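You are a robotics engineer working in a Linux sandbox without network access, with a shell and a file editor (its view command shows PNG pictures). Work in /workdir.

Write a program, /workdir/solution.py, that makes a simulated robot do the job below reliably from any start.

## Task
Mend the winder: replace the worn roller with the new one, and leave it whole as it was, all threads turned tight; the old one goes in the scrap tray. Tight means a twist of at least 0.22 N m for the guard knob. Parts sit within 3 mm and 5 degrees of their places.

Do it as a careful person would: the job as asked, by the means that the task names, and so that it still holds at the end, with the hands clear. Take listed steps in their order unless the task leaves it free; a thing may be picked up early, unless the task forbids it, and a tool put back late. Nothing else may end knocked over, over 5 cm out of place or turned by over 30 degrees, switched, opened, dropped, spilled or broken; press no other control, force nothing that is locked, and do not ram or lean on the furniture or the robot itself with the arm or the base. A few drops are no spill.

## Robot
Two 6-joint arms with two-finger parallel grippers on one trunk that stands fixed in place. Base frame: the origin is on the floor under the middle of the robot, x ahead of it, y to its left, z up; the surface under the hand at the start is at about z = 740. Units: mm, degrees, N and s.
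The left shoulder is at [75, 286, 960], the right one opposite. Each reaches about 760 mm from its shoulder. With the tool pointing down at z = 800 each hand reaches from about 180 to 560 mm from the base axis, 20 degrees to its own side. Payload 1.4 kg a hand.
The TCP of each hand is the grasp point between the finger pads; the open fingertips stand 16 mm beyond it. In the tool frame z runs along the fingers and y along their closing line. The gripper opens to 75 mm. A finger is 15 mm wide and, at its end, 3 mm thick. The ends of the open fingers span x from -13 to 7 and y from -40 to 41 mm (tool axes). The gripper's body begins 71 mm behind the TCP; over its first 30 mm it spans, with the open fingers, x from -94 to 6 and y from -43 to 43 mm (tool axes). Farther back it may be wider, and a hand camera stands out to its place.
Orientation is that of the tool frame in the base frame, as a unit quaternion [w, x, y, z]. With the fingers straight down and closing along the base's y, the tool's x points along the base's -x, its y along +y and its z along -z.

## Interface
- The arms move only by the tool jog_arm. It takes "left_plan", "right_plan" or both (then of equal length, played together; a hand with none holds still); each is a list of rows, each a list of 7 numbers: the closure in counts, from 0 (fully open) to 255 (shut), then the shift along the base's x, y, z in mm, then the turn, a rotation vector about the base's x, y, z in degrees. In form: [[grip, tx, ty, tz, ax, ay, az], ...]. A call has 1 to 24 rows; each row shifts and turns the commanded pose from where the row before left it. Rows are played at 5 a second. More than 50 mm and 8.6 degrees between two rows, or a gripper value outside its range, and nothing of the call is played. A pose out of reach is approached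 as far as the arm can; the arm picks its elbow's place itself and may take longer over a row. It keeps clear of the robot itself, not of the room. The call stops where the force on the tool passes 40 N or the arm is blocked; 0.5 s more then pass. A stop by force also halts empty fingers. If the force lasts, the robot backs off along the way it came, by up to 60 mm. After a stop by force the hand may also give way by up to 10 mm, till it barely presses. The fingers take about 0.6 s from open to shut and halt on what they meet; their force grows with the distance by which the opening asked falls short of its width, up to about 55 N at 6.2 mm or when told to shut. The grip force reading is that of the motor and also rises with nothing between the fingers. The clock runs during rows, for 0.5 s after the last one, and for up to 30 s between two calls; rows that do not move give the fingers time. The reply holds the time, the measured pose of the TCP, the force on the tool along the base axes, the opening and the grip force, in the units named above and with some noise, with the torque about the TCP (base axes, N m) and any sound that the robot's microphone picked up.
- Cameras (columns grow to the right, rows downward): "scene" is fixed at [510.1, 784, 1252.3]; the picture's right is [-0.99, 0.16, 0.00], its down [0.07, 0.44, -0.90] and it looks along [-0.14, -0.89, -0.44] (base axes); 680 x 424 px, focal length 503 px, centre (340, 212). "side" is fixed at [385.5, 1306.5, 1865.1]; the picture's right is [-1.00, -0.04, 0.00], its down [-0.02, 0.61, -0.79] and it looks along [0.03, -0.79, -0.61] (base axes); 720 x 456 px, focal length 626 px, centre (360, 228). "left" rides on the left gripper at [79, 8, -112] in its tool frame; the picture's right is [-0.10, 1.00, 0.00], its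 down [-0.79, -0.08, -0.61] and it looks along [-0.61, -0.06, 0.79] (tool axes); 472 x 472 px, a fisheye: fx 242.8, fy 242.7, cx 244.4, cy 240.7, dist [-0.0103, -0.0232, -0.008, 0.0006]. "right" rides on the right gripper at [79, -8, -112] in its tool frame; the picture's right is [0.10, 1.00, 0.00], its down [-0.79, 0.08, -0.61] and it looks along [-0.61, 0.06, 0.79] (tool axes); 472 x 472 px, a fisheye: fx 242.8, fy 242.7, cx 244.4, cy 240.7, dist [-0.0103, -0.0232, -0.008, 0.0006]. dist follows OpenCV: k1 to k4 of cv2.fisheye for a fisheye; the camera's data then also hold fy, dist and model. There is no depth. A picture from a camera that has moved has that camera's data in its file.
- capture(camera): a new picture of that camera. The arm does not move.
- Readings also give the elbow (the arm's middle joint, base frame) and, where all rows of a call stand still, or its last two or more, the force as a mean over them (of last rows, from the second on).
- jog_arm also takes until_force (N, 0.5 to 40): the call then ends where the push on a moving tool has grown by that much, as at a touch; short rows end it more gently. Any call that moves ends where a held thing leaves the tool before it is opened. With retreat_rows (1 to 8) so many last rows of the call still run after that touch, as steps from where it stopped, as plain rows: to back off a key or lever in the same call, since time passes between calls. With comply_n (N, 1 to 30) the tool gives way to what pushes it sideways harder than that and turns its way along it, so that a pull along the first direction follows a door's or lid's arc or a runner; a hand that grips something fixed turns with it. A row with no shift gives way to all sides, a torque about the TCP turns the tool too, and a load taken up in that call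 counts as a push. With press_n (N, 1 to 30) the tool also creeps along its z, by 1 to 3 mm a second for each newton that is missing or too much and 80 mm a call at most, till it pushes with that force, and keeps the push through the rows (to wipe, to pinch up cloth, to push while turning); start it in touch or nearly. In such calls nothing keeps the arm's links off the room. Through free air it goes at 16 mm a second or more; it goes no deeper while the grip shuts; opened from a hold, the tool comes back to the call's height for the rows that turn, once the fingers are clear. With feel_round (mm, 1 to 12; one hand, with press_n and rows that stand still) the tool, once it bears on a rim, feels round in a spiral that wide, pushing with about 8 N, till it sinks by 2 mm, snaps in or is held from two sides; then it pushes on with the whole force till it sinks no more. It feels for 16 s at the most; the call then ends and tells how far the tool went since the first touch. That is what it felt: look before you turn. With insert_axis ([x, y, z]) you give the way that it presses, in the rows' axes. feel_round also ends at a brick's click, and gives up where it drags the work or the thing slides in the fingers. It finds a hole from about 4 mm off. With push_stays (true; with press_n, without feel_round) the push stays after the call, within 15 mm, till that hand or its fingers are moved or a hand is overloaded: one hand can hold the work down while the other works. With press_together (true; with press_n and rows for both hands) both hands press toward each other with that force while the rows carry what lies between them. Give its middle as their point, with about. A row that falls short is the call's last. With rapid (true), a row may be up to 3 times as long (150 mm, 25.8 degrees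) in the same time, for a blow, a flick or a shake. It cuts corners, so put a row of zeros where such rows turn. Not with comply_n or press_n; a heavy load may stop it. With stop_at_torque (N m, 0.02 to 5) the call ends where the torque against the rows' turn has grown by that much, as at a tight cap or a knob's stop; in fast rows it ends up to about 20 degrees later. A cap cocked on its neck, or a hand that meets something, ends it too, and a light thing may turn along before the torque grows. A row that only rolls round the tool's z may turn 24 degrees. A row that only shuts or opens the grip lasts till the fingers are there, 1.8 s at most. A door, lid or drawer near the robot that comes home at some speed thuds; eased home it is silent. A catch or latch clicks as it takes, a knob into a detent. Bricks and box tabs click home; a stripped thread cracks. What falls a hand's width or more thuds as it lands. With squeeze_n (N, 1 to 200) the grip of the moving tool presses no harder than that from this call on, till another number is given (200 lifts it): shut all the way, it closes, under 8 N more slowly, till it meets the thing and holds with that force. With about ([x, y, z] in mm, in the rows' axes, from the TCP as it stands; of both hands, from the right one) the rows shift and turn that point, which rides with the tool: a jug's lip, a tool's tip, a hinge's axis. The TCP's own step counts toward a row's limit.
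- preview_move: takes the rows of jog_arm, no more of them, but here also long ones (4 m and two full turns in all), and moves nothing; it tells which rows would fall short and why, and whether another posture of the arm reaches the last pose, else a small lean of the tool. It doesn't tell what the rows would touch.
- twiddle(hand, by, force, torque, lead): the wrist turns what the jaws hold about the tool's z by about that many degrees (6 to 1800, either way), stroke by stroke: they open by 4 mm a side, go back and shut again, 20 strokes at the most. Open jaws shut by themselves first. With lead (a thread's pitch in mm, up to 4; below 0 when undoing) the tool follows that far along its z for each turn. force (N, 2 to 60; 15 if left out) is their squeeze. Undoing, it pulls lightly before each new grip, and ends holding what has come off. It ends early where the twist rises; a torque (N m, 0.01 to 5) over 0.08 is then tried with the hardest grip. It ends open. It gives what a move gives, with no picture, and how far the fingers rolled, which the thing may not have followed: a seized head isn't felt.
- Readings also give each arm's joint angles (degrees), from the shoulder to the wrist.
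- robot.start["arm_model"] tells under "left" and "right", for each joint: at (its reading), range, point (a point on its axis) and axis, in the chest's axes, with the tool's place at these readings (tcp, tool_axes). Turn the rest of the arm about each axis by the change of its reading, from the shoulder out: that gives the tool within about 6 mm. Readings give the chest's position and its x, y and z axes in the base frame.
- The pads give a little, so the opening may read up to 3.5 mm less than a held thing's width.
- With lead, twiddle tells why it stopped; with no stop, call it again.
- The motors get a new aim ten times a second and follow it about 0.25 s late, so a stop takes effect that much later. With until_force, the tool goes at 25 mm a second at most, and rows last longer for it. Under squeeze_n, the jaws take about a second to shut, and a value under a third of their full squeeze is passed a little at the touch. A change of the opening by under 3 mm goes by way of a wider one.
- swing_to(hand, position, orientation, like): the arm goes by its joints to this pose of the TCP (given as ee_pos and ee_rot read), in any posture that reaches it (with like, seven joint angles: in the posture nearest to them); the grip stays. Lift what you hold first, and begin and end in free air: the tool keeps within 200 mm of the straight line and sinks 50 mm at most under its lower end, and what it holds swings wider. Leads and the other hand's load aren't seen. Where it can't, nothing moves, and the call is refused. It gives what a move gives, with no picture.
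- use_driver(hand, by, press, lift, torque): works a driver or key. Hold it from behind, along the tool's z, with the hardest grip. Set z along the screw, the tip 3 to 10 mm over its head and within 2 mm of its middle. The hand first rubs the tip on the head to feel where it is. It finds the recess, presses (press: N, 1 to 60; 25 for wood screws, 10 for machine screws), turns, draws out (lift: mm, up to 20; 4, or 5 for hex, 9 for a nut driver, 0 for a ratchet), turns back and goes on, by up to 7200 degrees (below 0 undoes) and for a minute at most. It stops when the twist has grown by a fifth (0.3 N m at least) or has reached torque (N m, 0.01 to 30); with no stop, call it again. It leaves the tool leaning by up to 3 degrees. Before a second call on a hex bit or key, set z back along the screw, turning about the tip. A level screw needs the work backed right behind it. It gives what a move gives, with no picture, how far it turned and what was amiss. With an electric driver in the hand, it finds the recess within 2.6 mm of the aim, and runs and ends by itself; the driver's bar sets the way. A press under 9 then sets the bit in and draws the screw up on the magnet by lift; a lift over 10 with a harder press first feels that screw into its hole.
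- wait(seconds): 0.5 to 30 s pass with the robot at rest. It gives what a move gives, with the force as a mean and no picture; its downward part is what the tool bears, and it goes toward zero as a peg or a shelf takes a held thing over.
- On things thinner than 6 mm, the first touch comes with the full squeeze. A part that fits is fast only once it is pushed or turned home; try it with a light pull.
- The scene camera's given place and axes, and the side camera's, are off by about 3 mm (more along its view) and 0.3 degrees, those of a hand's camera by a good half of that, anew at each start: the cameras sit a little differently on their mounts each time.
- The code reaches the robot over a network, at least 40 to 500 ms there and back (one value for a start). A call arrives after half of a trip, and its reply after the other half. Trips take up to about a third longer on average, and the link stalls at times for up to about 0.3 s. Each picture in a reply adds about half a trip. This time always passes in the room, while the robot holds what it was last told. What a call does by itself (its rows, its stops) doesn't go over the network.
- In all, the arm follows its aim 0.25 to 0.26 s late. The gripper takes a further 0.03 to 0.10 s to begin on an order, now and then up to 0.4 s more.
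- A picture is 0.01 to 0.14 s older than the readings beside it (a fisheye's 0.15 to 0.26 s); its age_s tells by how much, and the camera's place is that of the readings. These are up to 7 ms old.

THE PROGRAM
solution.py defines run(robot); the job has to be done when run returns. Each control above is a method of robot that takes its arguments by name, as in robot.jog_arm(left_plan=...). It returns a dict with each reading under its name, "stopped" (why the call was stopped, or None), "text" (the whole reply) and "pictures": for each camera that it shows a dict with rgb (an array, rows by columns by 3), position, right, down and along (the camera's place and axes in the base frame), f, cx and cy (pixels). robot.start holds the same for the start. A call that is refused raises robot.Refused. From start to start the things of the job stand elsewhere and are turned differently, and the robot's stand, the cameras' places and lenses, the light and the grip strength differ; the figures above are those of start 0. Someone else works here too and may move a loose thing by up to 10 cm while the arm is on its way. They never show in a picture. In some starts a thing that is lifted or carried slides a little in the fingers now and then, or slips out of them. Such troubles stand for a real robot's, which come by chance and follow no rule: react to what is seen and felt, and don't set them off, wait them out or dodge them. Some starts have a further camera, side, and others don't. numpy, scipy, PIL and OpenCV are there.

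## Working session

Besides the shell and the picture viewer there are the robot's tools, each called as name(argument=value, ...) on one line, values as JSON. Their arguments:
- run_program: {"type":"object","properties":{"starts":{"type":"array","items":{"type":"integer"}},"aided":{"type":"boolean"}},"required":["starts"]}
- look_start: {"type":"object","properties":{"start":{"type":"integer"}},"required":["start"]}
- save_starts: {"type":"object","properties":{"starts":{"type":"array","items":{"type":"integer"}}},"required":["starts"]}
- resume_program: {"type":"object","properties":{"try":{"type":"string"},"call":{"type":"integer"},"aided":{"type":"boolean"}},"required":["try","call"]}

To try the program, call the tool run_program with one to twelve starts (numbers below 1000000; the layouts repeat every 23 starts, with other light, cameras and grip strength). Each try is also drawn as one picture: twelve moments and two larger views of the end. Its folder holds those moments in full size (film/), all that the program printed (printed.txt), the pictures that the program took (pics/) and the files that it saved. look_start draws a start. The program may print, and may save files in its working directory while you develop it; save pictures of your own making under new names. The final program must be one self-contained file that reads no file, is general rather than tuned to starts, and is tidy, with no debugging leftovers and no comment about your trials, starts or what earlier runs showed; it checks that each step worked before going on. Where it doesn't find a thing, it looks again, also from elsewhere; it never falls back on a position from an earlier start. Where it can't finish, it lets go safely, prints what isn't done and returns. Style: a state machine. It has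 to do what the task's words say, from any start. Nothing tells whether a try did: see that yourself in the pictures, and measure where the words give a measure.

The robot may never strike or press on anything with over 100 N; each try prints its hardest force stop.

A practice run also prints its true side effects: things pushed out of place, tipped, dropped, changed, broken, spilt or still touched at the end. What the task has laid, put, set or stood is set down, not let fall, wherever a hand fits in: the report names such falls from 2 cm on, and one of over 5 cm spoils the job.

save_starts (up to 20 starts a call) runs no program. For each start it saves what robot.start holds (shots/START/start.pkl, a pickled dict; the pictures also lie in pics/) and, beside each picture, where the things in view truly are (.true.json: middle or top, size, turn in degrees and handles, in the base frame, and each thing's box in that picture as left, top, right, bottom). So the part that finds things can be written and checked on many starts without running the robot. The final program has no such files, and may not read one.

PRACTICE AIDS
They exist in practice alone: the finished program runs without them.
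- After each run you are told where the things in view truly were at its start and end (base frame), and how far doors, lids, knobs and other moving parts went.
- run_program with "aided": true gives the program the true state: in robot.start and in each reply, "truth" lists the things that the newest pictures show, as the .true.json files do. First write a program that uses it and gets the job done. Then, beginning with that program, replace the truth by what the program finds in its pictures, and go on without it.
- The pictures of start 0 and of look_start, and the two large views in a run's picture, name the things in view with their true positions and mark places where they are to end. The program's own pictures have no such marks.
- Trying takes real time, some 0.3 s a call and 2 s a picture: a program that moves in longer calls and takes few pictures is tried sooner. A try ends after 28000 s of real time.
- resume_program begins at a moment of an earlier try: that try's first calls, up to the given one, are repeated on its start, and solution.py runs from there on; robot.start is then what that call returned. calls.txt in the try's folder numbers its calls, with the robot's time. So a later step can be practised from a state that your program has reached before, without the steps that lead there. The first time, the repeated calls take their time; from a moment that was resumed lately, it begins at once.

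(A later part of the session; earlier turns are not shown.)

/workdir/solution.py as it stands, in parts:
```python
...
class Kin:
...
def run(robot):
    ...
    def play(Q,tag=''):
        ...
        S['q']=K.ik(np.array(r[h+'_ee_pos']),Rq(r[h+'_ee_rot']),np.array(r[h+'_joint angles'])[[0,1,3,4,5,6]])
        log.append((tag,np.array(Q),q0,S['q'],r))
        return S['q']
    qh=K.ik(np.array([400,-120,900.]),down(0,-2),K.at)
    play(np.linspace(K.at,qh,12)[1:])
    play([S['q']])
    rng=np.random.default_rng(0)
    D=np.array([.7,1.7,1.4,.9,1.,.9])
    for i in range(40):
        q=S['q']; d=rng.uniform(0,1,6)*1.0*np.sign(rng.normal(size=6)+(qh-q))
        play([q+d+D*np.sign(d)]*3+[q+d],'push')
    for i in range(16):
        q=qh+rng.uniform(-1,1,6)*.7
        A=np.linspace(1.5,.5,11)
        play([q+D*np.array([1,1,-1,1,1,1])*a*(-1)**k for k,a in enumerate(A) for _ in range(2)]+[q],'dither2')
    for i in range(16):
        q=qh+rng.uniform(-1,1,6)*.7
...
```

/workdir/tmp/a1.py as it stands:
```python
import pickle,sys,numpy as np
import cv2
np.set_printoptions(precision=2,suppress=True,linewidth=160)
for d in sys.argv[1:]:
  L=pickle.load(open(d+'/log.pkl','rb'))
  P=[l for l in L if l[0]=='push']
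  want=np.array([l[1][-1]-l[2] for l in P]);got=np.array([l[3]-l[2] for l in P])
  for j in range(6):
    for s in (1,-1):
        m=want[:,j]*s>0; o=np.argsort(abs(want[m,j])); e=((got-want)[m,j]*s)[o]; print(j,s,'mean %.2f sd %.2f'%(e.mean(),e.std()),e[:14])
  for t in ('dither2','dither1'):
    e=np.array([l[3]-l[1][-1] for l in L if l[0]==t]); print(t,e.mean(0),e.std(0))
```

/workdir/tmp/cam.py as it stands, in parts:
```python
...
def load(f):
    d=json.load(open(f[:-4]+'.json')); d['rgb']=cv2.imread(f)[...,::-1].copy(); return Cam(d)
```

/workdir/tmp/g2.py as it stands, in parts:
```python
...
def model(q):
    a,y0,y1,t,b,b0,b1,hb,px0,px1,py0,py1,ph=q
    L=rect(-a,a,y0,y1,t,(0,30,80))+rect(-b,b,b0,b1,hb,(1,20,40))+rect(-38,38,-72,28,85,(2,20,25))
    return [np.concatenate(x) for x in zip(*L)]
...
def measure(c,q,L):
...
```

run_program(starts=[0,1])

```text
start 0: the program ran to its end; ended at 228 s after 75 calls; force stops 0; side effects: none; picture: runs/006_start0/film.png
truly, at the start (base frame, mm): roller middle [389.0, -334.0, 752.0], turned -133.0 degrees; idler wheel middle [458.0, -50.0, 795.0], turned -90.0 degrees; roller guard middle [435.0, -72.0, 833.0], turned -90.0 degrees; guard knob middle [435.0, -105.0, 838.0], turned -90.0 degrees; worn roller middle [413.0, -50.0, 795.0], turned -90.0 degrees; scrap tray top [435.0, 240.0, 744.0], turned 0.0 degrees; scrap tray middle [435.0, 240.0, 754.0], turned 0.0 degrees
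truly, at the end (base frame, mm): roller middle [389.0, -334.0, 752.0], turned -133.0 degrees; idler wheel middle [458.0, -50.0, 795.0], turned -90.0 degrees; roller guard middle [435.0, -72.0, 833.0], turned -90.0 degrees; guard knob middle [435.0, -105.0, 838.0], turned -90.0 degrees; worn roller middle [413.0, -50.0, 795.0], turned -90.0 degrees; scrap tray top [435.0, 240.0, 744.0], turned 0.0 degrees; scrap tray middle [435.0, 240.0, 754.0], turned 0.0 degrees; leaflet middle [726.0, 11.0, 873.0], turned -110.0 degrees

start 1: the program ran to its end; ended at 235 s after 75 calls; force stops 0; side effects: none; picture: runs/006_start1/film.png
truly, at the start (base frame, mm): roller middle [412.0, -441.0, 752.0], turned -65.0 degrees; idler wheel middle [508.0, -100.0, 795.0], turned -90.0 degrees; spacer collar middle [463.0, -100.0, 814.0], turned -90.0 degrees; roller guard middle [485.0, -122.0, 833.0], turned -90.0 degrees; guard knob middle [485.0, -155.0, 838.0], turned -90.0 degrees; worn roller middle [463.0, -100.0, 795.0], turned -90.0 degrees; scrap tray top [485.0, 190.0, 744.0], turned 0.0 degrees; scrap tray middle [485.0, 190.0, 754.0], turned 0.0 degrees; leaflet middle [689.0, -157.0, 873.0], turned -84.0 degrees
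truly, at the end (base frame, mm): roller middle [412.0, -441.0, 752.0], turned -65.0 degrees; idler wheel middle [508.0, -100.0, 795.0], turned -90.0 degrees; spacer collar middle [463.0, -100.0, 814.0], turned -90.0 degrees; roller guard middle [485.0, -122.0, 833.0], turned -90.0 degrees; guard knob middle [485.0, -155.0, 838.0], turned -90.0 degrees; worn roller middle [463.0, -100.0, 795.0], turned -90.0 degrees; scrap tray top [485.0, 190.0, 744.0], turned 0.0 degrees; leaflet middle [689.0, -157.0, 873.0], turned -84.0 degrees; scrap tray middle [485.0, 190.0, 754.0], turned 0.0 degrees
```

```bash
cd /workdir; python3 tmp/a1.py $(ls -d runs/* | tail -2)
```

```text
0 1 mean 0.17 sd 0.12 [ 0.06  0.06  0.04  0.34  0.24  0.3   0.29 -0.05  0.05  0.09  0.05  0.16  0.15  0.15]
0 -1 mean 0.08 sd 0.14 [ 0.25  0.07  0.06  0.1   0.27  0.08 -0.14  0.03  0.17 -0.   -0.04  0.13  0.05 -0.1 ]
1 1 mean 0.35 sd 0.35 [-0.11  0.39  0.77  0.66 -0.1  -0.29  0.64  0.29  0.61  0.37  0.3   0.57  0.88 -0.06]
1 -1 mean -0.19 sd 0.24 [ 0.04 -0.07 -0.14  0.04  0.03 -0.09 -0.13 -0.1  -0.35 -0.18 -0.24 -0.4  -0.07 -0.5 ]
2 1 mean 0.73 sd 0.46 [ 1.    1.62 -0.25  0.55  0.74  0.9   1.2   0.28  0.83  1.05  0.27  0.17  0.44  0.56]
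2 -1 mean 0.39 sd 0.50 [ 1.09 -0.15  0.37 -0.11 -0.12  0.83  0.96  1.16  0.66 -0.29  0.54 -0.05  0.27  0.65]
3 1 mean 0.09 sd 0.24 [-0.01 -0.18  0.06  0.05 -0.29 -0.1  -0.06 -0.06  0.2   0.07  0.34  0.21  0.05  0.2 ]
3 -1 mean 0.20 sd 0.30 [ 0.52  0.59  0.22  0.21  0.21  0.47 -0.23  0.36  0.6  -0.26  0.1  -0.33  0.57  0.06]
4 1 mean 0.01 sd 0.11 [ 0.05  0.12  0.23  0.03 -0.12 -0.02 -0.06  0.02 -0.01  0.07 -0.03 -0.02  0.02 -0.04]
4 -1 mean -0.09 sd 0.13 [ 0.1  -0.04 -0.09 -0.15  0.08  0.01  0.08 -0.23 -0.01  0.09 -0.25 -0.1  -0.21  0.04]
5 1 mean 0.12 sd 0.09 [ 0.2   0.2   0.05  0.1   0.   -0.01  0.16  0.25 -0.01  0.13  0.05  0.18  0.22  0.07]
5 -1 mean 0.08 sd 0.16 [ 0.3   0.4   0.01 -0.01  0.04 -0.01  0.19  0.08 -0.02  0.16  0.15 -0.07 -0.11 -0.22]
dither2 [ 0.03  0.28  0.16 -0.01  0.1   0.01] [0.09 0.2  0.37 0.26 0.06 0.11]
dither1 [0.03 0.25 0.23 0.06 0.31 0.11] [0.09 0.41 0.24 0.22 0.21 0.24]
0 1 mean 0.01 sd 0.07 [-0.12  0.09  0.02 -0.03 -0.04 -0.03 -0.04 -0.02 -0.09  0.07 -0.03  0.06  0.04  0.1 ]
0 -1 mean 0.09 sd 0.07 [ 0.03  0.08 -0.03  0.07  0.07  0.07  0.07  0.17  0.03  0.11  0.06 -0.01  0.04  0.02]
1 1 mean 0.25 sd 0.17 [ 0.19  0.43  0.2   0.21  0.01  0.38  0.25  0.24  0.15  0.34  0.17  0.15  0.71 -0.09]
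1 -1 mean 0.00 sd 0.15 [-0.12 -0.01  0.05 -0.07  0.02 -0.22 -0.03 -0.07 -0.33 -0.2  -0.01  0.15 -0.08 -0.02]
2 1 mean 0.71 sd 0.34 [0.77 0.29 0.82 0.36 0.84 0.52 1.18 0.18 1.19 0.99]
2 -1 mean 0.01 sd 0.22 [ 0.07  0.06  0.24 -0.04  0.11  0.04  0.19 -0.22  0.19 -0.31 -0.17 -0.23 -0.06 -0.08]
3 1 mean 0.01 sd 0.16 [-0.13  0.01  0.14  0.02  0.47 -0.19  0.21 -0.14  0.01 -0.08  0.09  0.03 -0.05 -0.05]
3 -1 mean 0.24 sd 0.21 [ 0.19  0.25  0.41  0.21  0.35 -0.14  0.28  0.25  0.39  0.19  0.22  0.14 -0.05  0.31]
4 1 mean 0.16 sd 0.12 [ 0.26  0.03  0.33 -0.    0.24  0.28 -0.14  0.21  0.26  0.35  0.15  0.12  0.16  0.12]
4 -1 mean 0.24 sd 0.06 [0.28 0.22 0.3  0.29 0.23 0.29 0.28 0.24 0.17 0.26 0.28 0.2  0.35 0.2 ]
5 1 mean -0.06 sd 0.09 [-0.   -0.06  0.06 -0.17 -0.11 -0.09 -0.06  0.1   0.02 -0.13 -0.02 -0.06 -0.15  0.13]
5 -1 mean -0.02 sd 0.13 [ 0.17 -0.1   0.12  0.04 -0.01  0.09 -0.08 -0.06  0.25 -0.04  0.08 -0.08 -0.02  0.04]
dither2 [-0.06  0.08  0.5  -0.18 -0.03 -0.07] [0.06 0.13 0.21 0.14 0.06 0.05]
dither1 [-0.12  0.13  0.59 -0.18  0.16 -0.  ] [0.13 0.42 0.17 0.2  0.14 0.33]
```

```bash
cd /workdir; python3 - <<'E'
s=open('solution.py').read()
i=s.index("    for i in range(40):")
s=s[:i]+'''    q=S['q'].copy()
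    for sg in [1]*25+[-1]*50+[1]*50:
        q=q+sg*D*.08*np.array([1,1,-1,1,1,1]); play([q],'ramp')
    play([S['q']]);q=S['q'].copy()
    for sg in [1]*20+[-1]*40+[1]*40:
        q=q+sg*D*.08*np.array([0,0,0,1,1,0]); play([q],'ramp')
    pickle.dump(log,open('log.pkl','wb'))
'''
open('solution.py','w').write(s)
E
cat > tmp/plot.py <<'E'
import numpy as np,cv2
def plot(series,w=500,h=260,title=''):
    im=np.full((h,w,3),255,np.uint8); lo=min(np.min(s) for s in series);hi=max(np.max(s) for s in series)+1e-9
    for s,c in zip(series,[(0,0,255),(255,0,0),(0,150,0),(0,0,0),(200,0,200)]):
        P=np.stack([np.linspace(40,w-5,len(s)),h-10-(np.array(s)-lo)/(hi-lo)*(h-30)],1).astype(np.int32); cv2.polylines(im,[P],False,c,1,cv2.LINE_AA)
    cv2.putText(im,'%.2f'%hi,(0,25),0,.4,0);cv2.putText(im,'%.2f'%lo,(0,h-5),0,.4,0);cv2.putText(im,title,(60,12),0,.4,0)
    return im
E
cat > tmp/a2.py <<'E'
import pickle,sys; sys.path.insert(0,'tmp')
from plot import *
rows=[]
for d in sys.argv[1:]:
  L=[l for l in pickle.load(open(d+'/log.pkl','rb')) if l[0]=='ramp']
  c=np.array([l[1][-1] for l in L]);q=np.array([l[3] for l in L])
  ims=[plot([c[:,j]-c[0,j],q[:,j]-c[0,j],c[:,j]-q[:,j]],title=f'{j}') for j in range(6)]
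  rows+=[np.hstack(ims[:3]),np.hstack(ims[3:])]
cv2.imwrite('tmp/a.png',np.vstack(rows))
E
```

```text
(no output)
```

run_program(starts=[0,1])

```text
start 0: the program ran to its end; ended at 182 s after 229 calls; force stops 0; side effects: none; picture: runs/007_start0/film.png
truly, at the start (base frame, mm): roller middle [389.0, -334.0, 752.0], turned -133.0 degrees; idler wheel middle [458.0, -50.0, 795.0], turned -90.0 degrees; roller guard middle [435.0, -72.0, 833.0], turned -90.0 degrees; guard knob middle [435.0, -105.0, 838.0], turned -90.0 degrees; worn roller middle [413.0, -50.0, 795.0], turned -90.0 degrees; scrap tray top [435.0, 240.0, 744.0], turned 0.0 degrees; scrap tray middle [435.0, 240.0, 754.0], turned 0.0 degrees
truly, at the end (base frame, mm): roller middle [389.0, -334.0, 752.0], turned -133.0 degrees; idler wheel middle [458.0, -50.0, 795.0], turned -90.0 degrees; roller guard middle [435.0, -72.0, 833.0], turned -90.0 degrees; guard knob middle [435.0, -105.0, 838.0], turned -90.0 degrees; worn roller middle [413.0, -50.0, 795.0], turned -90.0 degrees; scrap tray top [435.0, 240.0, 744.0], turned 0.0 degrees; scrap tray middle [435.0, 240.0, 754.0], turned 0.0 degrees; leaflet middle [726.0, 11.0, 873.0], turned -110.0 degrees

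start 1: the program ran to its end; ended at 206 s after 229 calls; force stops 0; side effects: none; picture: runs/007_start1/film.png
truly, at the start (base frame, mm): roller middle [412.0, -441.0, 752.0], turned -65.0 degrees; idler wheel middle [508.0, -100.0, 795.0], turned -90.0 degrees; spacer collar middle [463.0, -100.0, 814.0], turned -90.0 degrees; roller guard middle [485.0, -122.0, 833.0], turned -90.0 degrees; guard knob middle [485.0, -155.0, 838.0], turned -90.0 degrees; worn roller middle [463.0, -100.0, 795.0], turned -90.0 degrees; scrap tray top [485.0, 190.0, 744.0], turned 0.0 degrees; scrap tray middle [485.0, 190.0, 754.0], turned 0.0 degrees; leaflet middle [689.0, -157.0, 873.0], turned -84.0 degrees
truly, at the end (base frame, mm): roller middle [412.0, -441.0, 752.0], turned -65.0 degrees; idler wheel middle [508.0, -100.0, 795.0], turned -90.0 degrees; spacer collar middle [463.0, -100.0, 814.0], turned -90.0 degrees; roller guard middle [485.0, -122.0, 833.0], turned -90.0 degrees; guard knob middle [485.0, -155.0, 838.0], turned -90.0 degrees; worn roller middle [463.0, -100.0, 795.0], turned -90.0 degrees; scrap tray top [485.0, 190.0, 744.0], turned 0.0 degrees; leaflet middle [689.0, -157.0, 873.0], turned -84.0 degrees; scrap tray middle [485.0, 190.0, 754.0], turned 0.0 degrees
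```

```bash
cd /workdir; python3 tmp/a2.py $(ls -d runs/* | tail -2)
```

```text
(no output)
```

View /workdir/tmp/a.png

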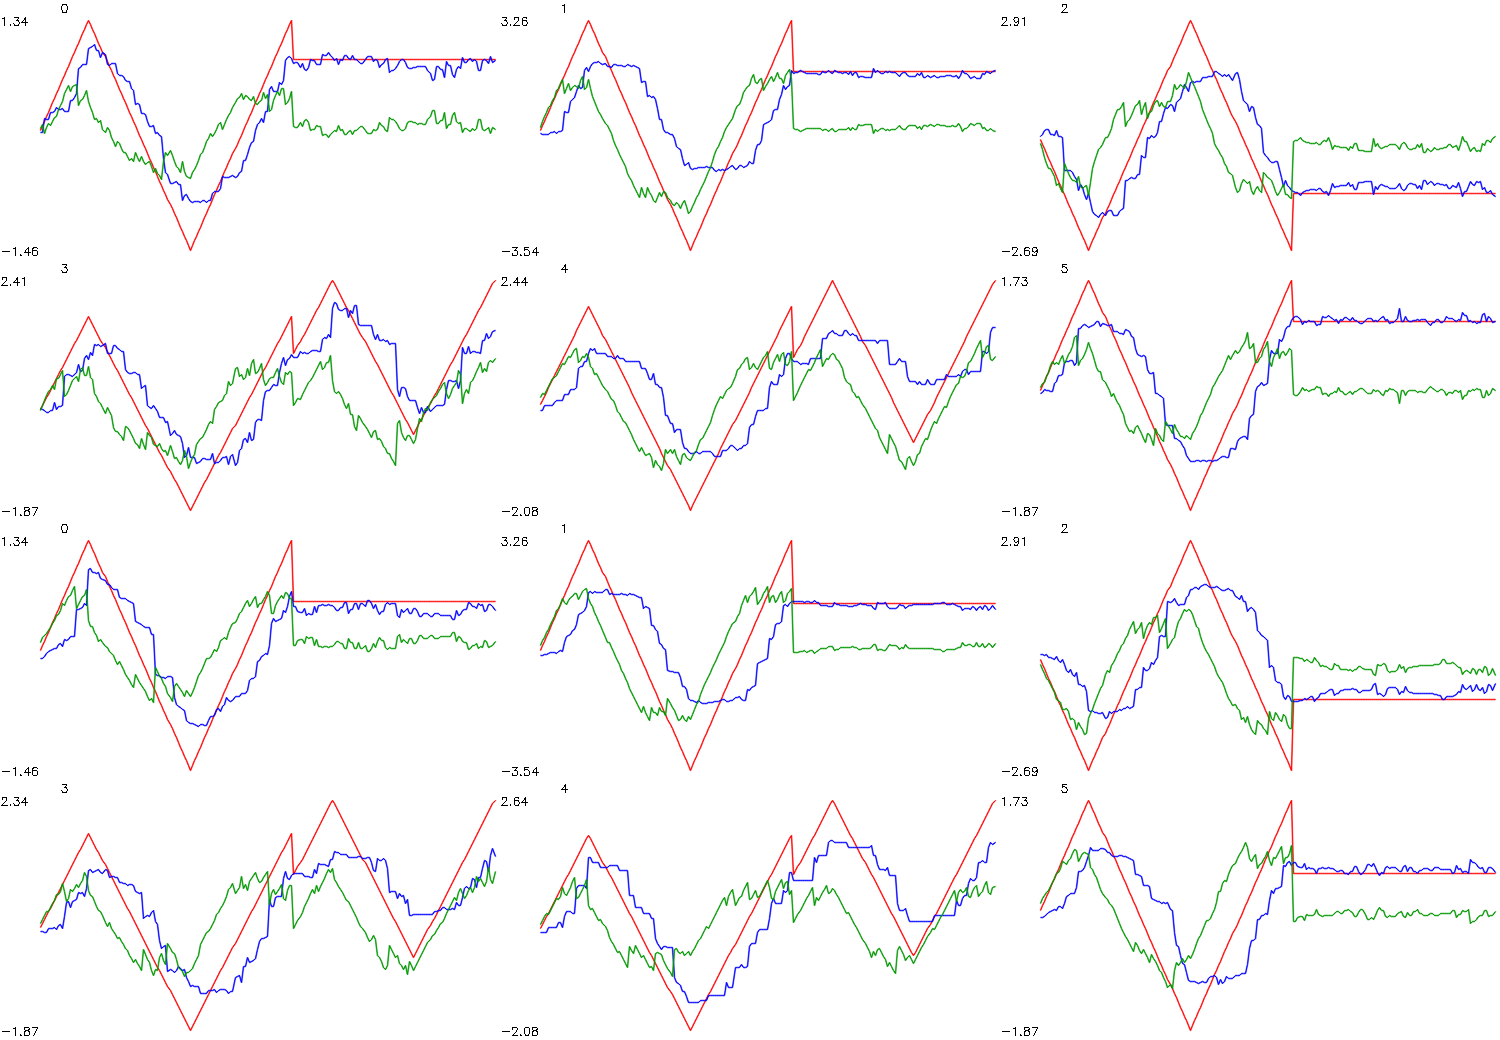

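```bash
mkdir -p /workdir/src; cd /workdir; cat > src/a_head.py <<'E'
"""Mend the coil winder: swap the worn feed roller for the new one.

All places are in the winder's frame: the origin lies on the table midway between the two
roller pins, x points away from the robot, y towards the wire spool, z up. Units: mm, degrees.
"""
import copy

import cv2
import numpy as np
from scipy.optimize import least_squares
from scipy.spatial.transform import Rotation

UP = np.array([0.0, 0.0, 1.0])
TABLE_HEIGHT = 740.0

# The winder's dimensions.
PLATE = (-70.0, 70.0, -210.0, 190.0)
PLATE_TOP = 4.0
GUARD = (-38.0, 38.0, -72.0, 28.0)
GUARD_FOOT, GUARD_TOP = 81.0, 85.0


class Trouble(Exception):
    """A step that cannot be finished."""


# ---------------------------------------------------------------- geometry

def vec(*values):
    return np.array(values, float)


def norm(v):
    return float(np.linalg.norm(v))


def turn(rotvec):
    """The rotation matrix of a rotation vector in degrees."""
    return Rotation.from_rotvec(np.radians(rotvec)).as_matrix()


def rotvec(matrix):
    return Rotation.from_matrix(matrix).as_rotvec(degrees=True)


def nearest_rotation(matrix):
    u, _, v = np.linalg.svd(matrix)
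    return u @ v


class Pose:
    """A rigid placement: position p and axes R."""

    def __init__(self, p, R=None):
        self.p = np.array(p, float)
        self.R = np.eye(3) if R is None else R

    def __mul__(self, other):
        return Pose(self.at(other.p), self.R @ other.R)

    def at(self, points):
        return np.asarray(points, float) @ self.R.T + self.p

    def inverse(self):
        return Pose(-self.R.T @ self.p, self.R.T)

    def shifted(self, shift):
        return Pose(self.p + shift, self.R)

    def nudged(self, step):
        """Shifted by step[:3] and turned about its own origin by step[3:]."""
        return Pose(self.p + step[:3], turn(step[3:6]) @ self.R)

    def to(self, other):
        """The step that nudges this pose onto the other."""
        return np.r_[other.p - self.p, rotvec(other.R @ self.R.T)]


def pointing_down(position, yaw=0.0, lean=0.0):
    """The tool with its fingers down, turned by yaw, its tips swung away from its camera by lean."""
    return Pose(position, turn([0, 0, yaw]) @ turn([0, -lean, 0]) @ np.diag([-1.0, 1.0, -1.0]))


def tilt_of(pose):
    return float(np.degrees(np.arccos(min(1.0, abs(pose.R[2, 2])))))


E
cat > src/b_view.py <<'E'
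# ---------------------------------------------------------------- pictures

class View:
    """One picture with its camera. `told` is the camera's pose as read, `pose` the best estimate."""

    def __init__(self, picture):
        axes = np.array([picture["right"], picture["down"], picture["along"]], float).T
        self.told = self.pose = Pose(picture["position"], nearest_rotation(axes))
        self.focal = vec(picture["f"], picture.get("fy", picture["f"]))
        self.centre = vec(picture["cx"], picture["cy"])
        self.dist = np.array(picture["dist"], float) if "dist" in picture else None
        self.rgb = np.asarray(picture["rgb"], np.float32)
        self.gain = self._balance()

    def _balance(self):
        """Channel gains that bring the beige table, which fills much of a picture, to one colour."""
        pixels = self.rgb[::3, ::3].reshape(-1, 3)
        r, g, b = pixels.T
        total = r + g + b + 1e-3
        beige = (total > 180) & (r < 245) & (abs(r - g) < 0.07 * total)
        beige &= (g - b > 0.035 * total) & (g - b < 0.17 * total)
        if beige.sum() < 200:
            return np.ones(3, np.float32)
        return (vec(160, 150, 118) / np.median(pixels[beige], axis=0)).astype(np.float32)

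    def placed(self, pose):
        view = copy.copy(self)
        view.pose = pose
        return view

    def _stretch(self, angle):
        a2, k = angle * angle, self.dist
        return 1 + a2 * (k[0] + a2 * (k[1] + a2 * (k[2] + a2 * k[3])))

    def pixels(self, points):
        c = (np.asarray(points, float) - self.pose.p) @ self.pose.R
        if self.dist is None:
            return self.centre + self.focal * c[..., :2] / np.maximum(c[..., 2:], 1e-3)
        radius = np.linalg.norm(c[..., :2], axis=-1, keepdims=True) + 1e-9
        angle = np.minimum(np.arctan2(radius, c[..., 2:]), 1.35)
        return self.centre + self.focal * c[..., :2] * angle * self._stretch(angle) / radius

    def rays(self, pixels):
        xy = (np.asarray(pixels, float) - self.centre) / self.focal
        radius = np.linalg.norm(xy, axis=-1, keepdims=True) + 1e-9
        angle = np.arctan(radius)
        if self.dist is not None:
            for _ in range(8):
                angle = np.minimum(radius / self._stretch(angle), 1.35)
        return np.concatenate([np.sin(angle) * xy / radius, np.cos(angle)], axis=-1) @ self.pose.R.T

    def on_level(self, pixels, z):
        rays = self.rays(pixels)
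        return self.pose.p + rays * (z - self.pose.p[2]) / np.minimum(rays[..., 2:], -1e-3)

    def colours(self, pixels):
        """Balanced colours at a 2-D array of pixels; black outside the picture."""
        return cv2.remap(self.rgb, pixels.astype(np.float32), None, cv2.INTER_LINEAR) * self.gain

    def plan(self, xs, ys, z):
        """The colours of the level z seen from above, rows along x and columns along y."""
        x, y = np.meshgrid(xs, ys, indexing="ij")
        return self.colours(self.pixels(np.stack([x, y, np.full(x.shape, float(z))], axis=-1)))


def shares(colours):
    total = colours.sum(axis=-1) + 1e-3
    return colours[..., 0] / total, colours[..., 1] / total, colours[..., 2] / total, total / 3


def is_green(colours):
    r, g, b, light = shares(colours)
    return (g - r > 0.09) & (g > b - 0.01) & (light > 12)


def is_yellow(colours):
    r, g, b, light = shares(colours)
    return (b < 0.17) & (g > 0.60 * r) & (g < r) & (light > 25)


def is_orange(colours):
    r, g, b, light = shares(colours)
    return (b < 0.16) & (g > 0.30 * r) & (g <= 0.60 * r) & (g - b > 0.09) & (light > 25)


def is_red(colours):
    r, g, b, light = shares(colours)
    return (g < 0.48 * r) & (g - b <= 0.09) & (light > 15)


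def is_table(colours):
    r, g, b, light = shares(colours)
    return (light > 68) & (abs(g - r) < 0.06) & (g - b < 0.15)


def find_edges(view, points, outward, inside, outside, reach):
    """Look across a projected outline for the step from an `inside` to an `outside` colour.

    `outward` is a pair of arrays: each point's tangent and outward direction. Returns which
    points have such a step within `reach` pixels, its pixel, and the outline's normal there.
    """
    tangent, away = outward
    here = view.pixels(points)
    along = view.pixels(points + 0.5 * tangent) - here
    normal = along[:, ::-1] * (1, -1) / (np.linalg.norm(along, axis=1, keepdims=True) + 1e-9)
    normal *= np.where(((view.pixels(points + 0.5 * away) - here) * normal).sum(axis=1) < 0, -1, 1)[:, None]
    half, pitch = 10, 0.25
    offsets = np.arange(-reach - half * pitch, reach + half * pitch + 0.01, pitch)
    profile = view.colours(here[:, None] + normal[:, None] * offsets[:, None])
    before, after = profile[:, :-2 * half], profile[:, 2 * half:]
    contrast = after - before
    contrast /= np.linalg.norm(contrast, axis=-1, keepdims=True) + 1e-3
    slope = ((profile[:, half + 2:-half + 2] - profile[:, half - 2:-half - 2]) * contrast).sum(axis=-1)
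    slope *= inside(before) & outside(after)
    best, rows = slope.argmax(axis=1), np.arange(len(points))
    window = profile[rows[:, None], best[:, None] + np.arange(2 * half + 1)]
    level = (window * contrast[rows, best][:, None]).sum(axis=-1)
    rise = np.clip(np.diff(level, axis=1)[:, half - 6:half + 6], 0, None) ** 2
    middle = (rise * np.arange(-5.5, 6)).sum(axis=1) / (rise.sum(axis=1) + 1e-6)
    found = offsets[best + half] + middle * pitch
    return slope[rows, best] > 6, here + normal * found[:, None], normal


def hidden(eye, points, boxes):
    """Which points have one of the boxes (low corner, high corner) between them and the eye."""
    sight = eye - points + 1e-9
    blocked = np.zeros(len(points), bool)
    for low, high in boxes:
        t0, t1 = (np.array(low) - points) / sight, (np.array(high) - points) / sight
        enter, leave = np.minimum(t0, t1).max(axis=1), np.maximum(t0, t1).min(axis=1)
        blocked |= (enter < leave) & (enter > 0.005) & (enter < 1)
    return blocked


def slab_outline(eye, rectangle, foot, top, spacing):
    """Points on the silhouette of a flat slab, with their tangents and outward directions."""
    x0, x1, y0, y1 = rectangle
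    corners = vec([x0, y0, top], [x1, y0, top], [x1, y1, top], [x0, y1, top])
    points, tangents = [], []
    for a, b in zip(corners, np.roll(corners, -1, axis=0)):
        length = norm(b - a)
        steps = np.arange(3, length - 2.9, spacing)
        points.append(a + np.outer(steps, (b - a) / length))
        tangents.append(np.tile((b - a) / length, (len(steps), 1)))
    points, tangents = np.vstack(points), np.vstack(tangents)
    away = np.cross(tangents, UP)
    points[((eye - points) * away).sum(axis=1) > 0, 2] = foot
    return points, tangents, away


E
cat > src/c_winder.py <<'E'
# ---------------------------------------------------------------- the winder in a picture

BLOCK_BOX = ((-61, -101, 4), (61, 101, 41))
TALL_BOXES = (BLOCK_BOX, ((36, -186, 4), (68, -152, 82)), ((-24, 108, 4), (24, 186, 84)),
              ((-40, -74, 42), (40, 30, 86)))


def spot_winder(view):
    """The winder's rough pose in the base frame, from its green plate; None if it is not in view."""
    pitch = 5.0
    xs, ys = np.arange(0, 900, pitch), np.arange(-750, 750, pitch)
    colours = view.placed(view.told).plan(xs, ys, TABLE_HEIGHT + 15)
    evidence = (1.0 * is_green(colours) + 0.5 * is_yellow(colours) - 0.7 * is_table(colours)).astype(np.float32)
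    u, v = np.meshgrid(*[np.arange(-250, 251, pitch)] * 2, indexing="ij")
    best = (0.0, None)
    for yaw in range(-60, 61, 3):
        x, y, _ = np.moveaxis(np.stack([u, v, 0 * u], axis=-1) @ turn([0, 0, yaw]), -1, 0)
        beyond = np.maximum(np.maximum(PLATE[0] - x, x - PLATE[1]), np.maximum(PLATE[2] - y, y - PLATE[3]))
        shape = ((beyond < 0) - 0.6 * ((beyond > 0) & (beyond < 30))).astype(np.float32)
        score = cv2.filter2D(evidence, -1, shape / (beyond < 0).sum(), borderType=cv2.BORDER_CONSTANT)
        i, j = np.unravel_index(score.argmax(), score.shape)
        if score[i, j] > max(best[0], 0.25):
            best = (score[i, j], Pose([xs[i], ys[j], TABLE_HEIGHT], turn([0, 0, yaw])))
    return best[1]


def plate_edges(view, reach):
    points, tangents, away = slab_outline(view.pose.p, PLATE, 0.0, PLATE_TOP, 3.0)
    good, pixels, normals = find_edges(view, points, (tangents, away), is_green, is_table, reach)
    good &= ~hidden(view.pose.p, points, TALL_BOXES)
    return points[good], pixels[good], normals[good]


def guard_edges(view, guard, reach):
    """The guard's outline, as points in its own frame, where it lies at the pose `guard`."""
    local = view.placed(guard.inverse() * view.pose)
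    points, tangents, away = slab_outline(local.pose.p, GUARD, GUARD_FOOT, GUARD_TOP, 2.0)
    good, pixels, normals = find_edges(local, points, (tangents, away), is_yellow,
                                       lambda c: is_green(c) | is_table(c), reach)
    return points[good], pixels[good], normals[good]


def fit_pose(view, pose, measure, reaches, slack, pivot):
    """Fit the camera's pose to edges, starting from `pose`, which is trusted to within `slack`.

    Steps turn about `pivot`, a point in the camera's frame. Returns the pose, the number of edge
    points that agree with it, and the standard errors of the pivot's place and of the turn.
    """
    handle, back = pose * Pose(pivot), Pose(-pivot)
    step, agreeing, errors = np.zeros(6), 0, np.array(slack, float)
    for reach in reaches:
        points, pixels, normals = measure(view.placed(handle.nudged(step) * back), reach)
        if len(points) < 12:
            return pose, 0, errors

        def misfit(trial):
            return ((view.placed(handle.nudged(trial) * back).pixels(points) - pixels) * normals).sum(axis=1)

        scale = max(0.35, reach / 5)
        for _ in range(6):
            residual = misfit(step)
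            jacobian = np.stack([misfit(step + 0.01 * e) - residual for e in np.eye(6)], axis=1) / 0.01
            weight = 1 / (1 + (residual / scale) ** 2) / (3 * scale) ** 2
            information = jacobian.T @ (weight[:, None] * jacobian) + np.diag(1 / np.square(slack))
            step = step - np.linalg.solve(information, jacobian.T @ (weight * residual) + step / np.square(slack))
        agreeing = int((abs(misfit(step)) < 0.7).sum())
        errors = np.sqrt(np.diag(np.linalg.inv(information)))
    return handle.nudged(step) * back, agreeing, errors


E
cat > tmp/t1.py <<'E'
import sys,pickle,json,glob,time
exec(''.join(open(f).read() for f in sorted(glob.glob('src/[abc]_*.py'))))
np.set_printoptions(precision=1,suppress=True,linewidth=160)
for s in range(23):
    st=pickle.load(open(f'shots/{s}/start.pkl','rb'))
    th={t['name']:t for f in glob.glob(f'shots/{s}/pics/*.true.json') for t in json.load(open(f))['things']}
    O=np.array(th['guard knob']['centre'])+[0,55,-98]
    out=f'{s} '
    for h in ('right','left'):
        v=View(st['pictures'][h]);t=time.time();W=spot_winder(v)
        if W is None: out+=' none';continue
        pose,n,err=fit_pose(v,W.inverse()*v.told,plate_edges,(20,14,8,4,2,2),[20,20,15,5,5,5],vec(0,0,137))
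        tr=(Pose(O)*pose*Pose([0,0,137])); rd=v.told*Pose([0,0,137])
        out+=f' | {W.p[:2]-O[:2]} {rotvec(W.R)[2]:.0f} n={n} {rd.to(tr)} e={err[:3]}'
    print(out)
print(time.time()-t)
E
python3 tmp/t1.py
```

```text
0  | [10. 15.] 3 n=183 [-1.4 -3.8 -2.1 -1.   3.7 -2.7] e=[2.4 5.3 3.7] | [-15.   5.] 0 n=190 [-0.9 -0.9  0.8 -0.7 -1.4 -0.3] e=[7.2 9.8 6.1]
1  | [-20. -25.] 0 n=169 [-2.6 17.3  6.8 -1.2 -2.1  1.1] e=[ 3.4 13.   5.9] | [  0. -10.] 3 n=180 [-6.8 14.4 10.5  0.8  0.3 -2.4] e=[8.5 7.1 8. ]
2  | [-5.  5.] 3 n=213 [-0.4 -0.2  0.6  0.8  1.4 -2.9] e=[2.6 4.  3.3] | [ 0. -5.] 0 n=197 [-13.7   8.8  13.5   0.7  -0.2  -1.1] e=[8.9 6.1 7.9]
3  | [-15.  15.] 6 n=204 [-4.9 -2.6 -1.8 -0.6  0.4 -5.7] e=[2.5 3.7 4.1] | [35. -5.] 9 n=155 [-11.5  20.7   1.3   1.8   0.7  -8. ] e=[11.1  5.7 11.1]
4  | [-40. -40.] 3 n=169 [12.8 43.5 16.2 -0.7 -2.1 -3.6] e=[ 8.1 13.8  4.2] | [  5. -10.] 6 n=145 [14.7 18.5  9.5  1.1  3.4 -2.9] e=[13.3  5.9 10.3]
5  | [-15.  -5.] 0 n=207 [-4.1 -2.2  0.2  0.9 -1.6  0.1] e=[2.2 4.6 4.6] | [-40. -40.] -9 n=183 [ 9.1  8.  -2.9  1.1 -0.5  8.2] e=[8.6 9.1 7. ]
6  | [-45. -30.] -3 n=187 [ 5.3  5.2  7.5 -1.4 -6.1  2.9] e=[5.  7.5 7.2] | [  0. -35.] 0 n=164 [-9.4 20.4 -2.4  1.9  0.1  1.2] e=[9.1 8.8 7.4]
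7  | [-30. -15.] 0 n=207 [-1.8  2.7  0.3  2.2 -3.7 -1.2] e=[2.1 4.  4.4] | [5. 5.] 3 n=188 [-6.2  5.8  6.8 -0.1  0.2 -2.7] e=[7.3 5.6 6.8]
8  | [-5. -5.] 0 n=210 [-2.4 -1.6 -1.5  0.8 -1.   0.8] e=[2.5 4.  2.4] | [ 10. -20.] 0 n=165 [-15.2  17.8  -0.8   0.4  -0.2  -0.6] e=[8.9 9.  9.2]
9  | [ 5. -5.] 0 n=203 [-1.9 -3.  -1.9  1.   2.3 -0. ] e=[2.4 4.2 3.9] | [-5. -5.] 3 n=159 [ 2.   7.7 -5.5  0.9 -0.7 -2.3] e=[6.1 9.3 6.1]
10  | [-15. -40.] 0 n=186 [-5.2 10.6  6.   2.2 -2.5  2.1] e=[2.9 6.1 5.1] | [-5. 10.] 3 n=164 [-4.2  5.5  6.7 -1.5 -1.4 -3.2] e=[ 8.8 10.   9. ]
11  | [-10. -20.] 0 n=166 [-1.  13.7  5.5 -1.2 -0.5  0.7] e=[ 3.6 12.7  7.1] | [  5. -40.] 3 n=174 [14.3 26.2 -6.2  1.9  2.6 -2.4] e=[ 9.  10.   7.1]
12  | [-25. -15.] 3 n=150 [-0.7 15.3  7.2 -0.6 -1.3 -4.2] e=[ 3.4 11.2  7.2] | [ -5. -15.] 0 n=144 [-11.6  20.8   7.1  -0.3  -0.6  -0.5] e=[12.6 10.1 11.3]
13  | [-15. -15.] 0 n=183 [ 0.8 -0.5  3.9  0.3  0.1 -0.9] e=[3.5 2.1 7.3] | [ 0. 15.] 3 n=176 [-5.  -1.7  3.3  0.8 -0.  -3.1] e=[3.6 6.7 4.8]
14  | [-10.  -5.] 0 n=161 [-1.4  5.5 -2.1 -0.2 -1.  -1.7] e=[ 3.4 12.3  5.9] | [5. 0.] 0 n=155 [-0.5  6.5 -0.  -0.   1.7 -0.9] e=[9.5 9.6 8.3]
15  | [-10.  10.] 0 n=206 [-4.4 -3.8 -1.7 -1.3 -0.8 -0.8] e=[2.1 4.9 3.9] | [-30.   0.] -3 n=188 [-1.6 -3.2  2.7 -1.9 -2.4  1.2] e=[ 9.2 10.4  6.5]
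16  | [5. 5.] -3 n=198 [-3.1 -3.   1.2 -2.  -0.   3.6] e=[2.2 4.7 4.1] | [ -5. -10.] 3 n=188 [-2.2  9.3  6.4  1.3 -1.2 -1.3] e=[4.7 3.9 6.1]
17  | [10. 15.] 0 n=184 [-6.5 -9.6 -2.4 -1.3  1.2  0.1] e=[3.8 9.2 6.7] | [-10.   0.] 3 n=178 [-1.   4.1  5.8  1.6 -1.7 -3. ] e=[7.5 5.9 6.6]
18  | [10. -5.] 0 n=147 [ 0.1  0.8 -0.8  0.6  3.1 -0.2] e=[ 3.5 10.6  8. ] | [-20.  25.] -3 n=202 [-19.3 -10.1  11.3  -2.5  -2.5   2.2] e=[7.1 6.  6.2]
19  | [-25. -35.] 3 n=183 [-4.5 10.9  7.3  2.  -3.1 -1.9] e=[2.8 7.7 5.4] | [-25.  10.] -3 n=184 [-4.5 -7.9  4.9 -0.6 -1.9  2.5] e=[8.5 9.7 7.2]
20  | [ 15. -15.] -3 n=169 [-1.  -3.4 -0.1  0.5  2.9  4.1] e=[4.5 9.5 8.3] | [-15.  35.] 0 n=191 [ -5.7 -13.    3.2  -0.6  -2.3  -1.7] e=[3.8 6.7 4.7]
21  | [-15.  -5.] 0 n=206 [-5.2  4.2  1.4 -0.3 -3.8  2.3] e=[2.4 4.1 3.2] | [-10. -15.] 0 n=203 [ 7.   7.4 -2.3  1.4  0.5  0.5] e=[8.1 6.  9.2]
22  | [ 0. -5.] 0 n=198 [-4.6  1.8  1.3 -0.3 -0.2  1.5] e=[2.9 5.9 3.8] | [ 15. -30.] 6 n=189 [15.5 18.5  1.   2.5  3.8 -3.5] e=[10.   5.7  8.7]
0.169907808303833
```

```bash
cd /workdir; cat > src/d_arm.py <<'E'
# ---------------------------------------------------------------- the arms

JOINTS = [0, 1, 3, 4, 5, 6]
FULL_OPENING = 75.0
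STIFFNESS_WEIGHT = vec(1, 1, 1, 3, 3, 3)


class Chain:
    """The kinematics of one arm, in the base frame."""

    def __init__(self, model, chest):
        self.zero = np.array(model["at"], float)[JOINTS]
        self.limits = np.array(model["range"], float)[JOINTS]
        self.points = np.array(model["point"], float)[JOINTS] + chest
        axes = np.array(model["axis"], float)[JOINTS]
        self.axes = axes / np.linalg.norm(axes, axis=1, keepdims=True)
        self.tool = Pose(model["tcp"] + chest, nearest_rotation(np.array(model["tool_axes"], float).T))

    def forward(self, q):
        """The tool's pose at the joint angles q, and its Jacobian per degree."""
        link, axes, points = Pose(np.zeros(3)), [], []
        for R, axis, point in zip(turn(self.axes * (q - self.zero)[:, None]), self.axes, self.points):
            axes.append(link.R @ axis)
            points.append(link.at(point))
            link = link * Pose(point - R @ point, R)
        tool = link * self.tool
        return tool, np.vstack([np.radians(np.cross(axes, tool.p - np.array(points))).T, np.array(axes).T])

    def pose(self, q):
        return self.forward(q)[0]

    def solve(self, pose, q):
        """The joint angles near q that give this pose, or None."""
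        for _ in range(40):
            tool, jacobian = self.forward(q)
            error = tool.to(pose)
            if abs(error).max() < 0.005:
                return q
            step = np.linalg.solve(jacobian.T @ jacobian + 1e-3 * np.eye(6), jacobian.T @ error)
            q = q + step * min(1.0, 15 / abs(step).max())
        return None

    def margin(self, q):
        return float(np.minimum(q - self.limits[:, 0], self.limits[:, 1] - q).min())


class Arm:
    """One arm: where it truly is in the winder's frame, and moves that allow for its joints' friction."""

    def __init__(self, robot, hand):
        start = robot.start
        self.robot, self.hand = robot, hand
        self.chain = Chain(start["arm_model"][hand], np.array(start["chest position"], float))
        self.mount = Pose(start[hand + "_ee_pos"], self.chain.tool.R).inverse() * View(start["pictures"][hand]).told
        self.lag = vec(0.65, 1.6, 1.05, 0.8, 0.9, 0.9)
        self.base = Pose(np.zeros(3))
        self.bias = np.zeros(6)
        self.grip = 0
        self._take(start)
        self.aim = self.chain.pose(self.q)

    def _take(self, reply):
        hand = self.hand
        self.reply = reply
        self.q = np.array(reply[hand + "_joint angles"], float)[JOINTS]
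        tool, jacobian = self.chain.forward(self.q)
        reach = jacobian[:3]
        self.q += reach.T @ np.linalg.solve(reach @ reach.T + 4 * np.eye(3), reply[hand + "_ee_pos"] - tool.p)
        self.gap = reply[hand + "_finger_gap"]
        self.force = np.array(reply.get(hand + "_mean force", reply[hand + "_ft_force"]), float)
        return reply

    # -- readings and truth

    def _bias_at(self, q):
        """The error of the readings, which turns with the arm about its first joint."""
        swing = turn(self.chain.axes[0] * q[0])
        return np.r_[swing @ self.bias[:3], swing @ self.bias[3:]]

    def true_pose(self, q):
        return self.base * self.chain.pose(q).nudged(self._bias_at(q))

    @property
    def pose(self):
        return self.true_pose(self.q)

    def learn(self, true_pose):
        """Take it that the tool is now at this pose."""
        step = self.chain.pose(self.q).to(self.base.inverse() * true_pose)
        swing = turn(self.chain.axes[0] * self.q[0])
        self.bias = np.r_[step[:3] @ swing, step[3:] @ swing]

    def joints_for(self, pose, q=None):
        """The joint readings at which the tool truly is at this pose, or None."""
        q = self.q if q is None else q
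        target = self.base.inverse() * pose
        for _ in range(2):
            q = self.chain.solve(target.nudged(-self._bias_at(q)), q)
            if q is None:
                return None
        return q

    def reaches(self, pose, margin=8.0):
        q = self.joints_for(pose, vec(20, 35, 80, 55, 90, 0))
        return q is not None and self.chain.margin(q) > margin

    def look(self):
        view = View(self.robot.capture(camera=self.hand)["pictures"][self.hand])
        return view.placed(self.pose * self.mount)

    # -- moves

    def play(self, path, **options):
        """Command a list of joint angles, one a row. Returns why the arm stopped early, or None."""
        poses = [self.chain.pose(q) for q in path]
        while poses:
            rows = []
            while poses and len(rows) < 24:
                step = self.aim.to(poses[0])
                size = max(norm(step[:3]) / 48, norm(step[3:]) / 8.4)
                if size > 1:
                    step /= np.ceil(size)
                else:
                    poses.pop(0)
                rows.append([self.grip, *step])
                self.aim = self.aim.nudged(step)
            reply = self._take(self.robot.jog_arm(**{self.hand + "_plan": rows}, **options))
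            if reply["stopped"]:
                self.rest()
                return reply["stopped"]
        return None

    def rest(self):
        """Aim at where the arm is, after a call that has left the aim unknown."""
        reply = self.reply
        position, orientation = reply[self.hand + "_ee_pos"], reply[self.hand + "_ee_rot"]
        self._take(self.robot.swing_to(hand=self.hand, position=position, orientation=orientation,
                                       like=reply[self.hand + "_joint angles"]))
        self.aim = Pose(position, Rotation.from_quat(np.roll(orientation, -1)).as_matrix())

    def follow(self, path, **options):
        """Run through the joint angles, leading each joint by its friction, and relax at the end."""
        path = np.array([self.q] + list(path))
        steps = np.diff(path, axis=0)
        leads = self.lag * np.clip(steps / 0.06, -1, 1)
        rows = list(path[1:] + leads)
        return self.play([path[0] + 0.8 * leads[0]] + rows + [rows[-1], path[-1]], **options)

    def line(self, pose, speed=120.0, **options):
        """Go straight to the pose, easing in and out."""
        start = self.pose
        step = start.to(pose)
        count = int(np.ceil(1.5 * max(norm(step[:3]) * 5 / speed, norm(step[3:]) / 6))) + 1
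        path, q = [], self.q
        for part in np.arange(1, count + 1) / count:
            q = self.joints_for(start.nudged(step * (0.2 * part + 0.8 * part ** 2 * (3 - 2 * part))), q)
            if q is None or self.chain.margin(q) < 3:
                raise Trouble(f"the {self.hand} arm cannot reach {pose.p.round()}")
            path.append(q)
        return self.follow(path, **options)

    def trim(self, pose, within=0.7, height=2.0, lean=1.2, tries=10):
        """Close in on a pose near by with as few joints as will do. Returns whether it got there."""
        for _ in range(tries):
            error = self.pose.to(pose)
            if norm(error[:2]) < within and abs(error[2]) < height and norm(error[3:]) < lean:
                return True
            jacobian = self.chain.forward(self.q)[1]
            jacobian = np.vstack([self.base.R @ jacobian[:3], self.base.R @ jacobian[3:]])
            weight = 1 / vec(within, within, height, lean, lean, lean)
            best = (np.inf, None)
            for choice in range(1, 64):
                used = np.array([choice >> j & 1 for j in range(6)], bool)
                effect = weight[:, None] * jacobian[:, used]
                step = np.zeros(6)
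                step[used] = np.linalg.lstsq(effect, weight * error, rcond=None)[0]
                scatter = np.sum((effect * 0.2 * self.lag[used]) ** 2)
                cost = np.sum((weight * (error - jacobian @ step)) ** 2) + scatter
                if cost < best[0]:
                    best = (cost, step)
            self._nudge(best[1])
        return False

    def _nudge(self, step):
        before, lead = self.q, self.lag * np.sign(step)
        self.play([before + 0.7 * lead, before + lead + 0.5 * step, before + lead + step, before + lead + step,
                   before + step])
        short = (before + step - self.q) * np.sign(step)
        self.lag = np.clip(self.lag + 0.4 * np.clip(short, -0.4, 0.4), 0.3, 3.0)

    def set_opening(self, opening, **options):
        self.grip = int(np.clip(round(255 * (1 - opening / FULL_OPENING)), 0, 255))
        rows = [[self.grip, 0, 0, 0, 0, 0, 0]] * 3
        return self._take(self.robot.jog_arm(**{self.hand + "_plan": rows}, **options))


E
cat > tmp/dev.py <<'E'
import pickle
np.set_printoptions(precision=2,suppress=True,linewidth=160)
LOG=[]
def both(view,reach):
    return [np.concatenate(x) for x in zip(plate_edges(view,reach),guard_edges(view,Pose([0,0,0]),reach))]
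def fix(arm,guard=True,wide=False,tag=''):
    v=arm.look()
    if wide: pose,n,err=fit_pose(v,v.pose,both if guard else plate_edges,(20,14,8,4,2,2),[20,20,15,5,5,5],arm.mount.inverse().p)
    else: pose,n,err=fit_pose(v,v.pose,both if guard else plate_edges,(8,4,2,2),[3,3,3,.6,.6,.6],arm.mount.inverse().p)
    t=pose*arm.mount.inverse(); d=arm.pose.to(t); arm.learn(t)
    print('fix',len(LOG),tag,'n',n,'d',d,'at',t.p,'rot',rotvec(t.R@np.diag([-1.,1,-1])))
    LOG.append(dict(tag=tag,rgb=v.rgb.astype(np.uint8),p=pose.p,R=pose.R,focal=v.focal,centre=v.centre,dist=v.dist,q=arm.q,gap=arm.gap,tp=t.p,tR=t.R))
    return v.placed(pose)
def say(arm,tag=''):
    r=arm.reply;print(tag,'t',r['t'],arm.pose.p,rotvec(arm.pose.R@np.diag([-1.,1,-1])),'F',arm.force,r[arm.hand+'_moment'],'gap',arm.gap,r[arm.hand+'_grip_force'],r['stopped'],[l for l in r['text'].split('\n') if not l.startswith(('left_','right_','chest','t:')) and 'joints allow' not in l])
def run(robot):
    try: main(robot)
    except Exception:
        import traceback; print(traceback.format_exc()[-900:])
    pickle.dump(LOG,open('log.pkl','wb'))
    print('\n'*1500)
E
cat > tmp/e1.py <<'E'
def main(robot):
    R=Arm(robot,'right');L=Arm(robot,'left')
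    robot.jog_arm(left_plan=[[0,0,20,0,0,0,0]]*10)
    W=spot_winder(View(robot.start['pictures']['right']))
    R.base=Pose(W.p).inverse(); 
    R.learn((W.inverse()*R.chain.pose(R.q)))
    fix(R,wide=True)
    R.base=Pose(R.chain.pose(R.q).p-R.pose.p).inverse(); R.bias[:3]=0
    R.line(pointing_down([-20,-55,160],0,3)); fix(R,wide=True)
    R.set_opening(50)
    R.line(pointing_down([0,-55,135])); fix(R)
    print(R.trim(pointing_down([0,-55,135])),R.lag); fix(R)
    R.line(pointing_down([0,-55,107]),speed=40); fix(R)
    print(R.trim(pointing_down([0,-55,107])),R.lag); fix(R)
    R.set_opening(0,squeeze_n=20); say(R); fix(R)
    for i in range(6):
        R._take(robot.twiddle(hand='right',by=-720,lead=-1.25,force=30)); say(R,'tw'); fix(R)
        if R.gap<36: break
E
cat > build.sh <<'E'
#!/bin/bash
cd /workdir; cat src/[a-x]_*.py tmp/dev.py $1 > solution.py
E
cat > last.sh <<'E'
#!/bin/bash
cd /workdir; for d in $(ls -d runs/* | tail -${1:-1}); do echo == $d; grep -v '^$' $d/printed.txt | cut -c1-${2:-400}; done
E
chmod +x build.sh last.sh; ./build.sh tmp/e1.py
```

```text
(no output)
```

run_program(starts=[0])

```text
start 0: the program ran to its end; ended at 276 s after 26 calls; force stops 0; side effects: none; picture: runs/008_start0/film.png
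truly, at the start (base frame, mm): roller middle [389.0, -334.0, 752.0], turned -133.0 degrees; idler wheel middle [458.0, -50.0, 795.0], turned -90.0 degrees; roller guard middle [435.0, -72.0, 833.0], turned -90.0 degrees; guard knob middle [435.0, -105.0, 838.0], turned -90.0 degrees; worn roller middle [413.0, -50.0, 795.0], turned -90.0 degrees; scrap tray top [435.0, 240.0, 744.0], turned 0.0 degrees; scrap tray middle [435.0, 240.0, 754.0], turned 0.0 degrees
truly, at the end (base frame, mm): roller middle [389.0, -334.0, 752.0], turned -133.0 degrees; idler wheel middle [458.0, -50.0, 795.0], turned -90.0 degrees; roller guard middle [436.0, -71.0, 833.0], turned -90.0 degrees; guard knob middle [435.0, -105.0, 839.0], turned 139.0 degrees; worn roller middle [413.0, -50.0, 795.0], turned -90.0 degrees; scrap tray top [435.0, 240.0, 744.0], turned 0.0 degrees; leaflet middle [726.0, 11.0, 873.0], turned -110.0 degrees; scrap tray middle [435.0, 240.0, 754.0], turned 0.0 degrees
4.6 0.1 None ['fingers rolled: -191.0', 'strokes: 5']
fix 7  n 205 d [-3.36 -8.32 -6.17  0.38  0.48  0.06] at [ -3.29 -55.54 106.52] rot [  0.23   0.21 141.23]
tw t 171.6 [  4.1  -55.42 112.07] [ -1.15  -1.67 146.32] F [1.56 1.4  0.37] [-0.04, 0.02, -0.05] gap 74.8 0.0 None ['fingers rolled: -47.0', 'strokes: 3']
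fix 8  n 202 d [ 0.29 -0.17 -1.51  0.05  0.27 -0.05] at [  4.39 -55.59 110.56] rot [ -0.79  -1.62 146.27]
tw t 246.5 [ 10.18 -60.37 121.62] [ -3.12  -4.55 145.84] F [-0.55 -0.27  0.74] [0.0, 0.03, -0.04] gap 74.8 0.1 None ['fingers rolled: -3.0', 'strokes: 3']
fix 9  n 207 d [-0.1  -0.62  0.    0.08 -0.37 -0.14] at [ 10.08 -60.99 121.62] rot [ -3.56  -4.79 145.69]
tw t 275.4 [ 16.27 -57.18 129.4 ] [ -4.4   -7.6  144.51] F [0.86 0.98 0.8 ] [0.02, 0.03, -0.01] gap 0.0 30.8 the grip shut on nothing ['fingers rolled: -1.0', 'strokes: 1', 'stopped: the grip shut on nothing']
fix 10  n 216 d [-0.18  2.02 -1.42  0.24  0.18  0.36] at [ 16.08 -55.16 127.98] rot [ -4.06  -7.85 144.84]
```

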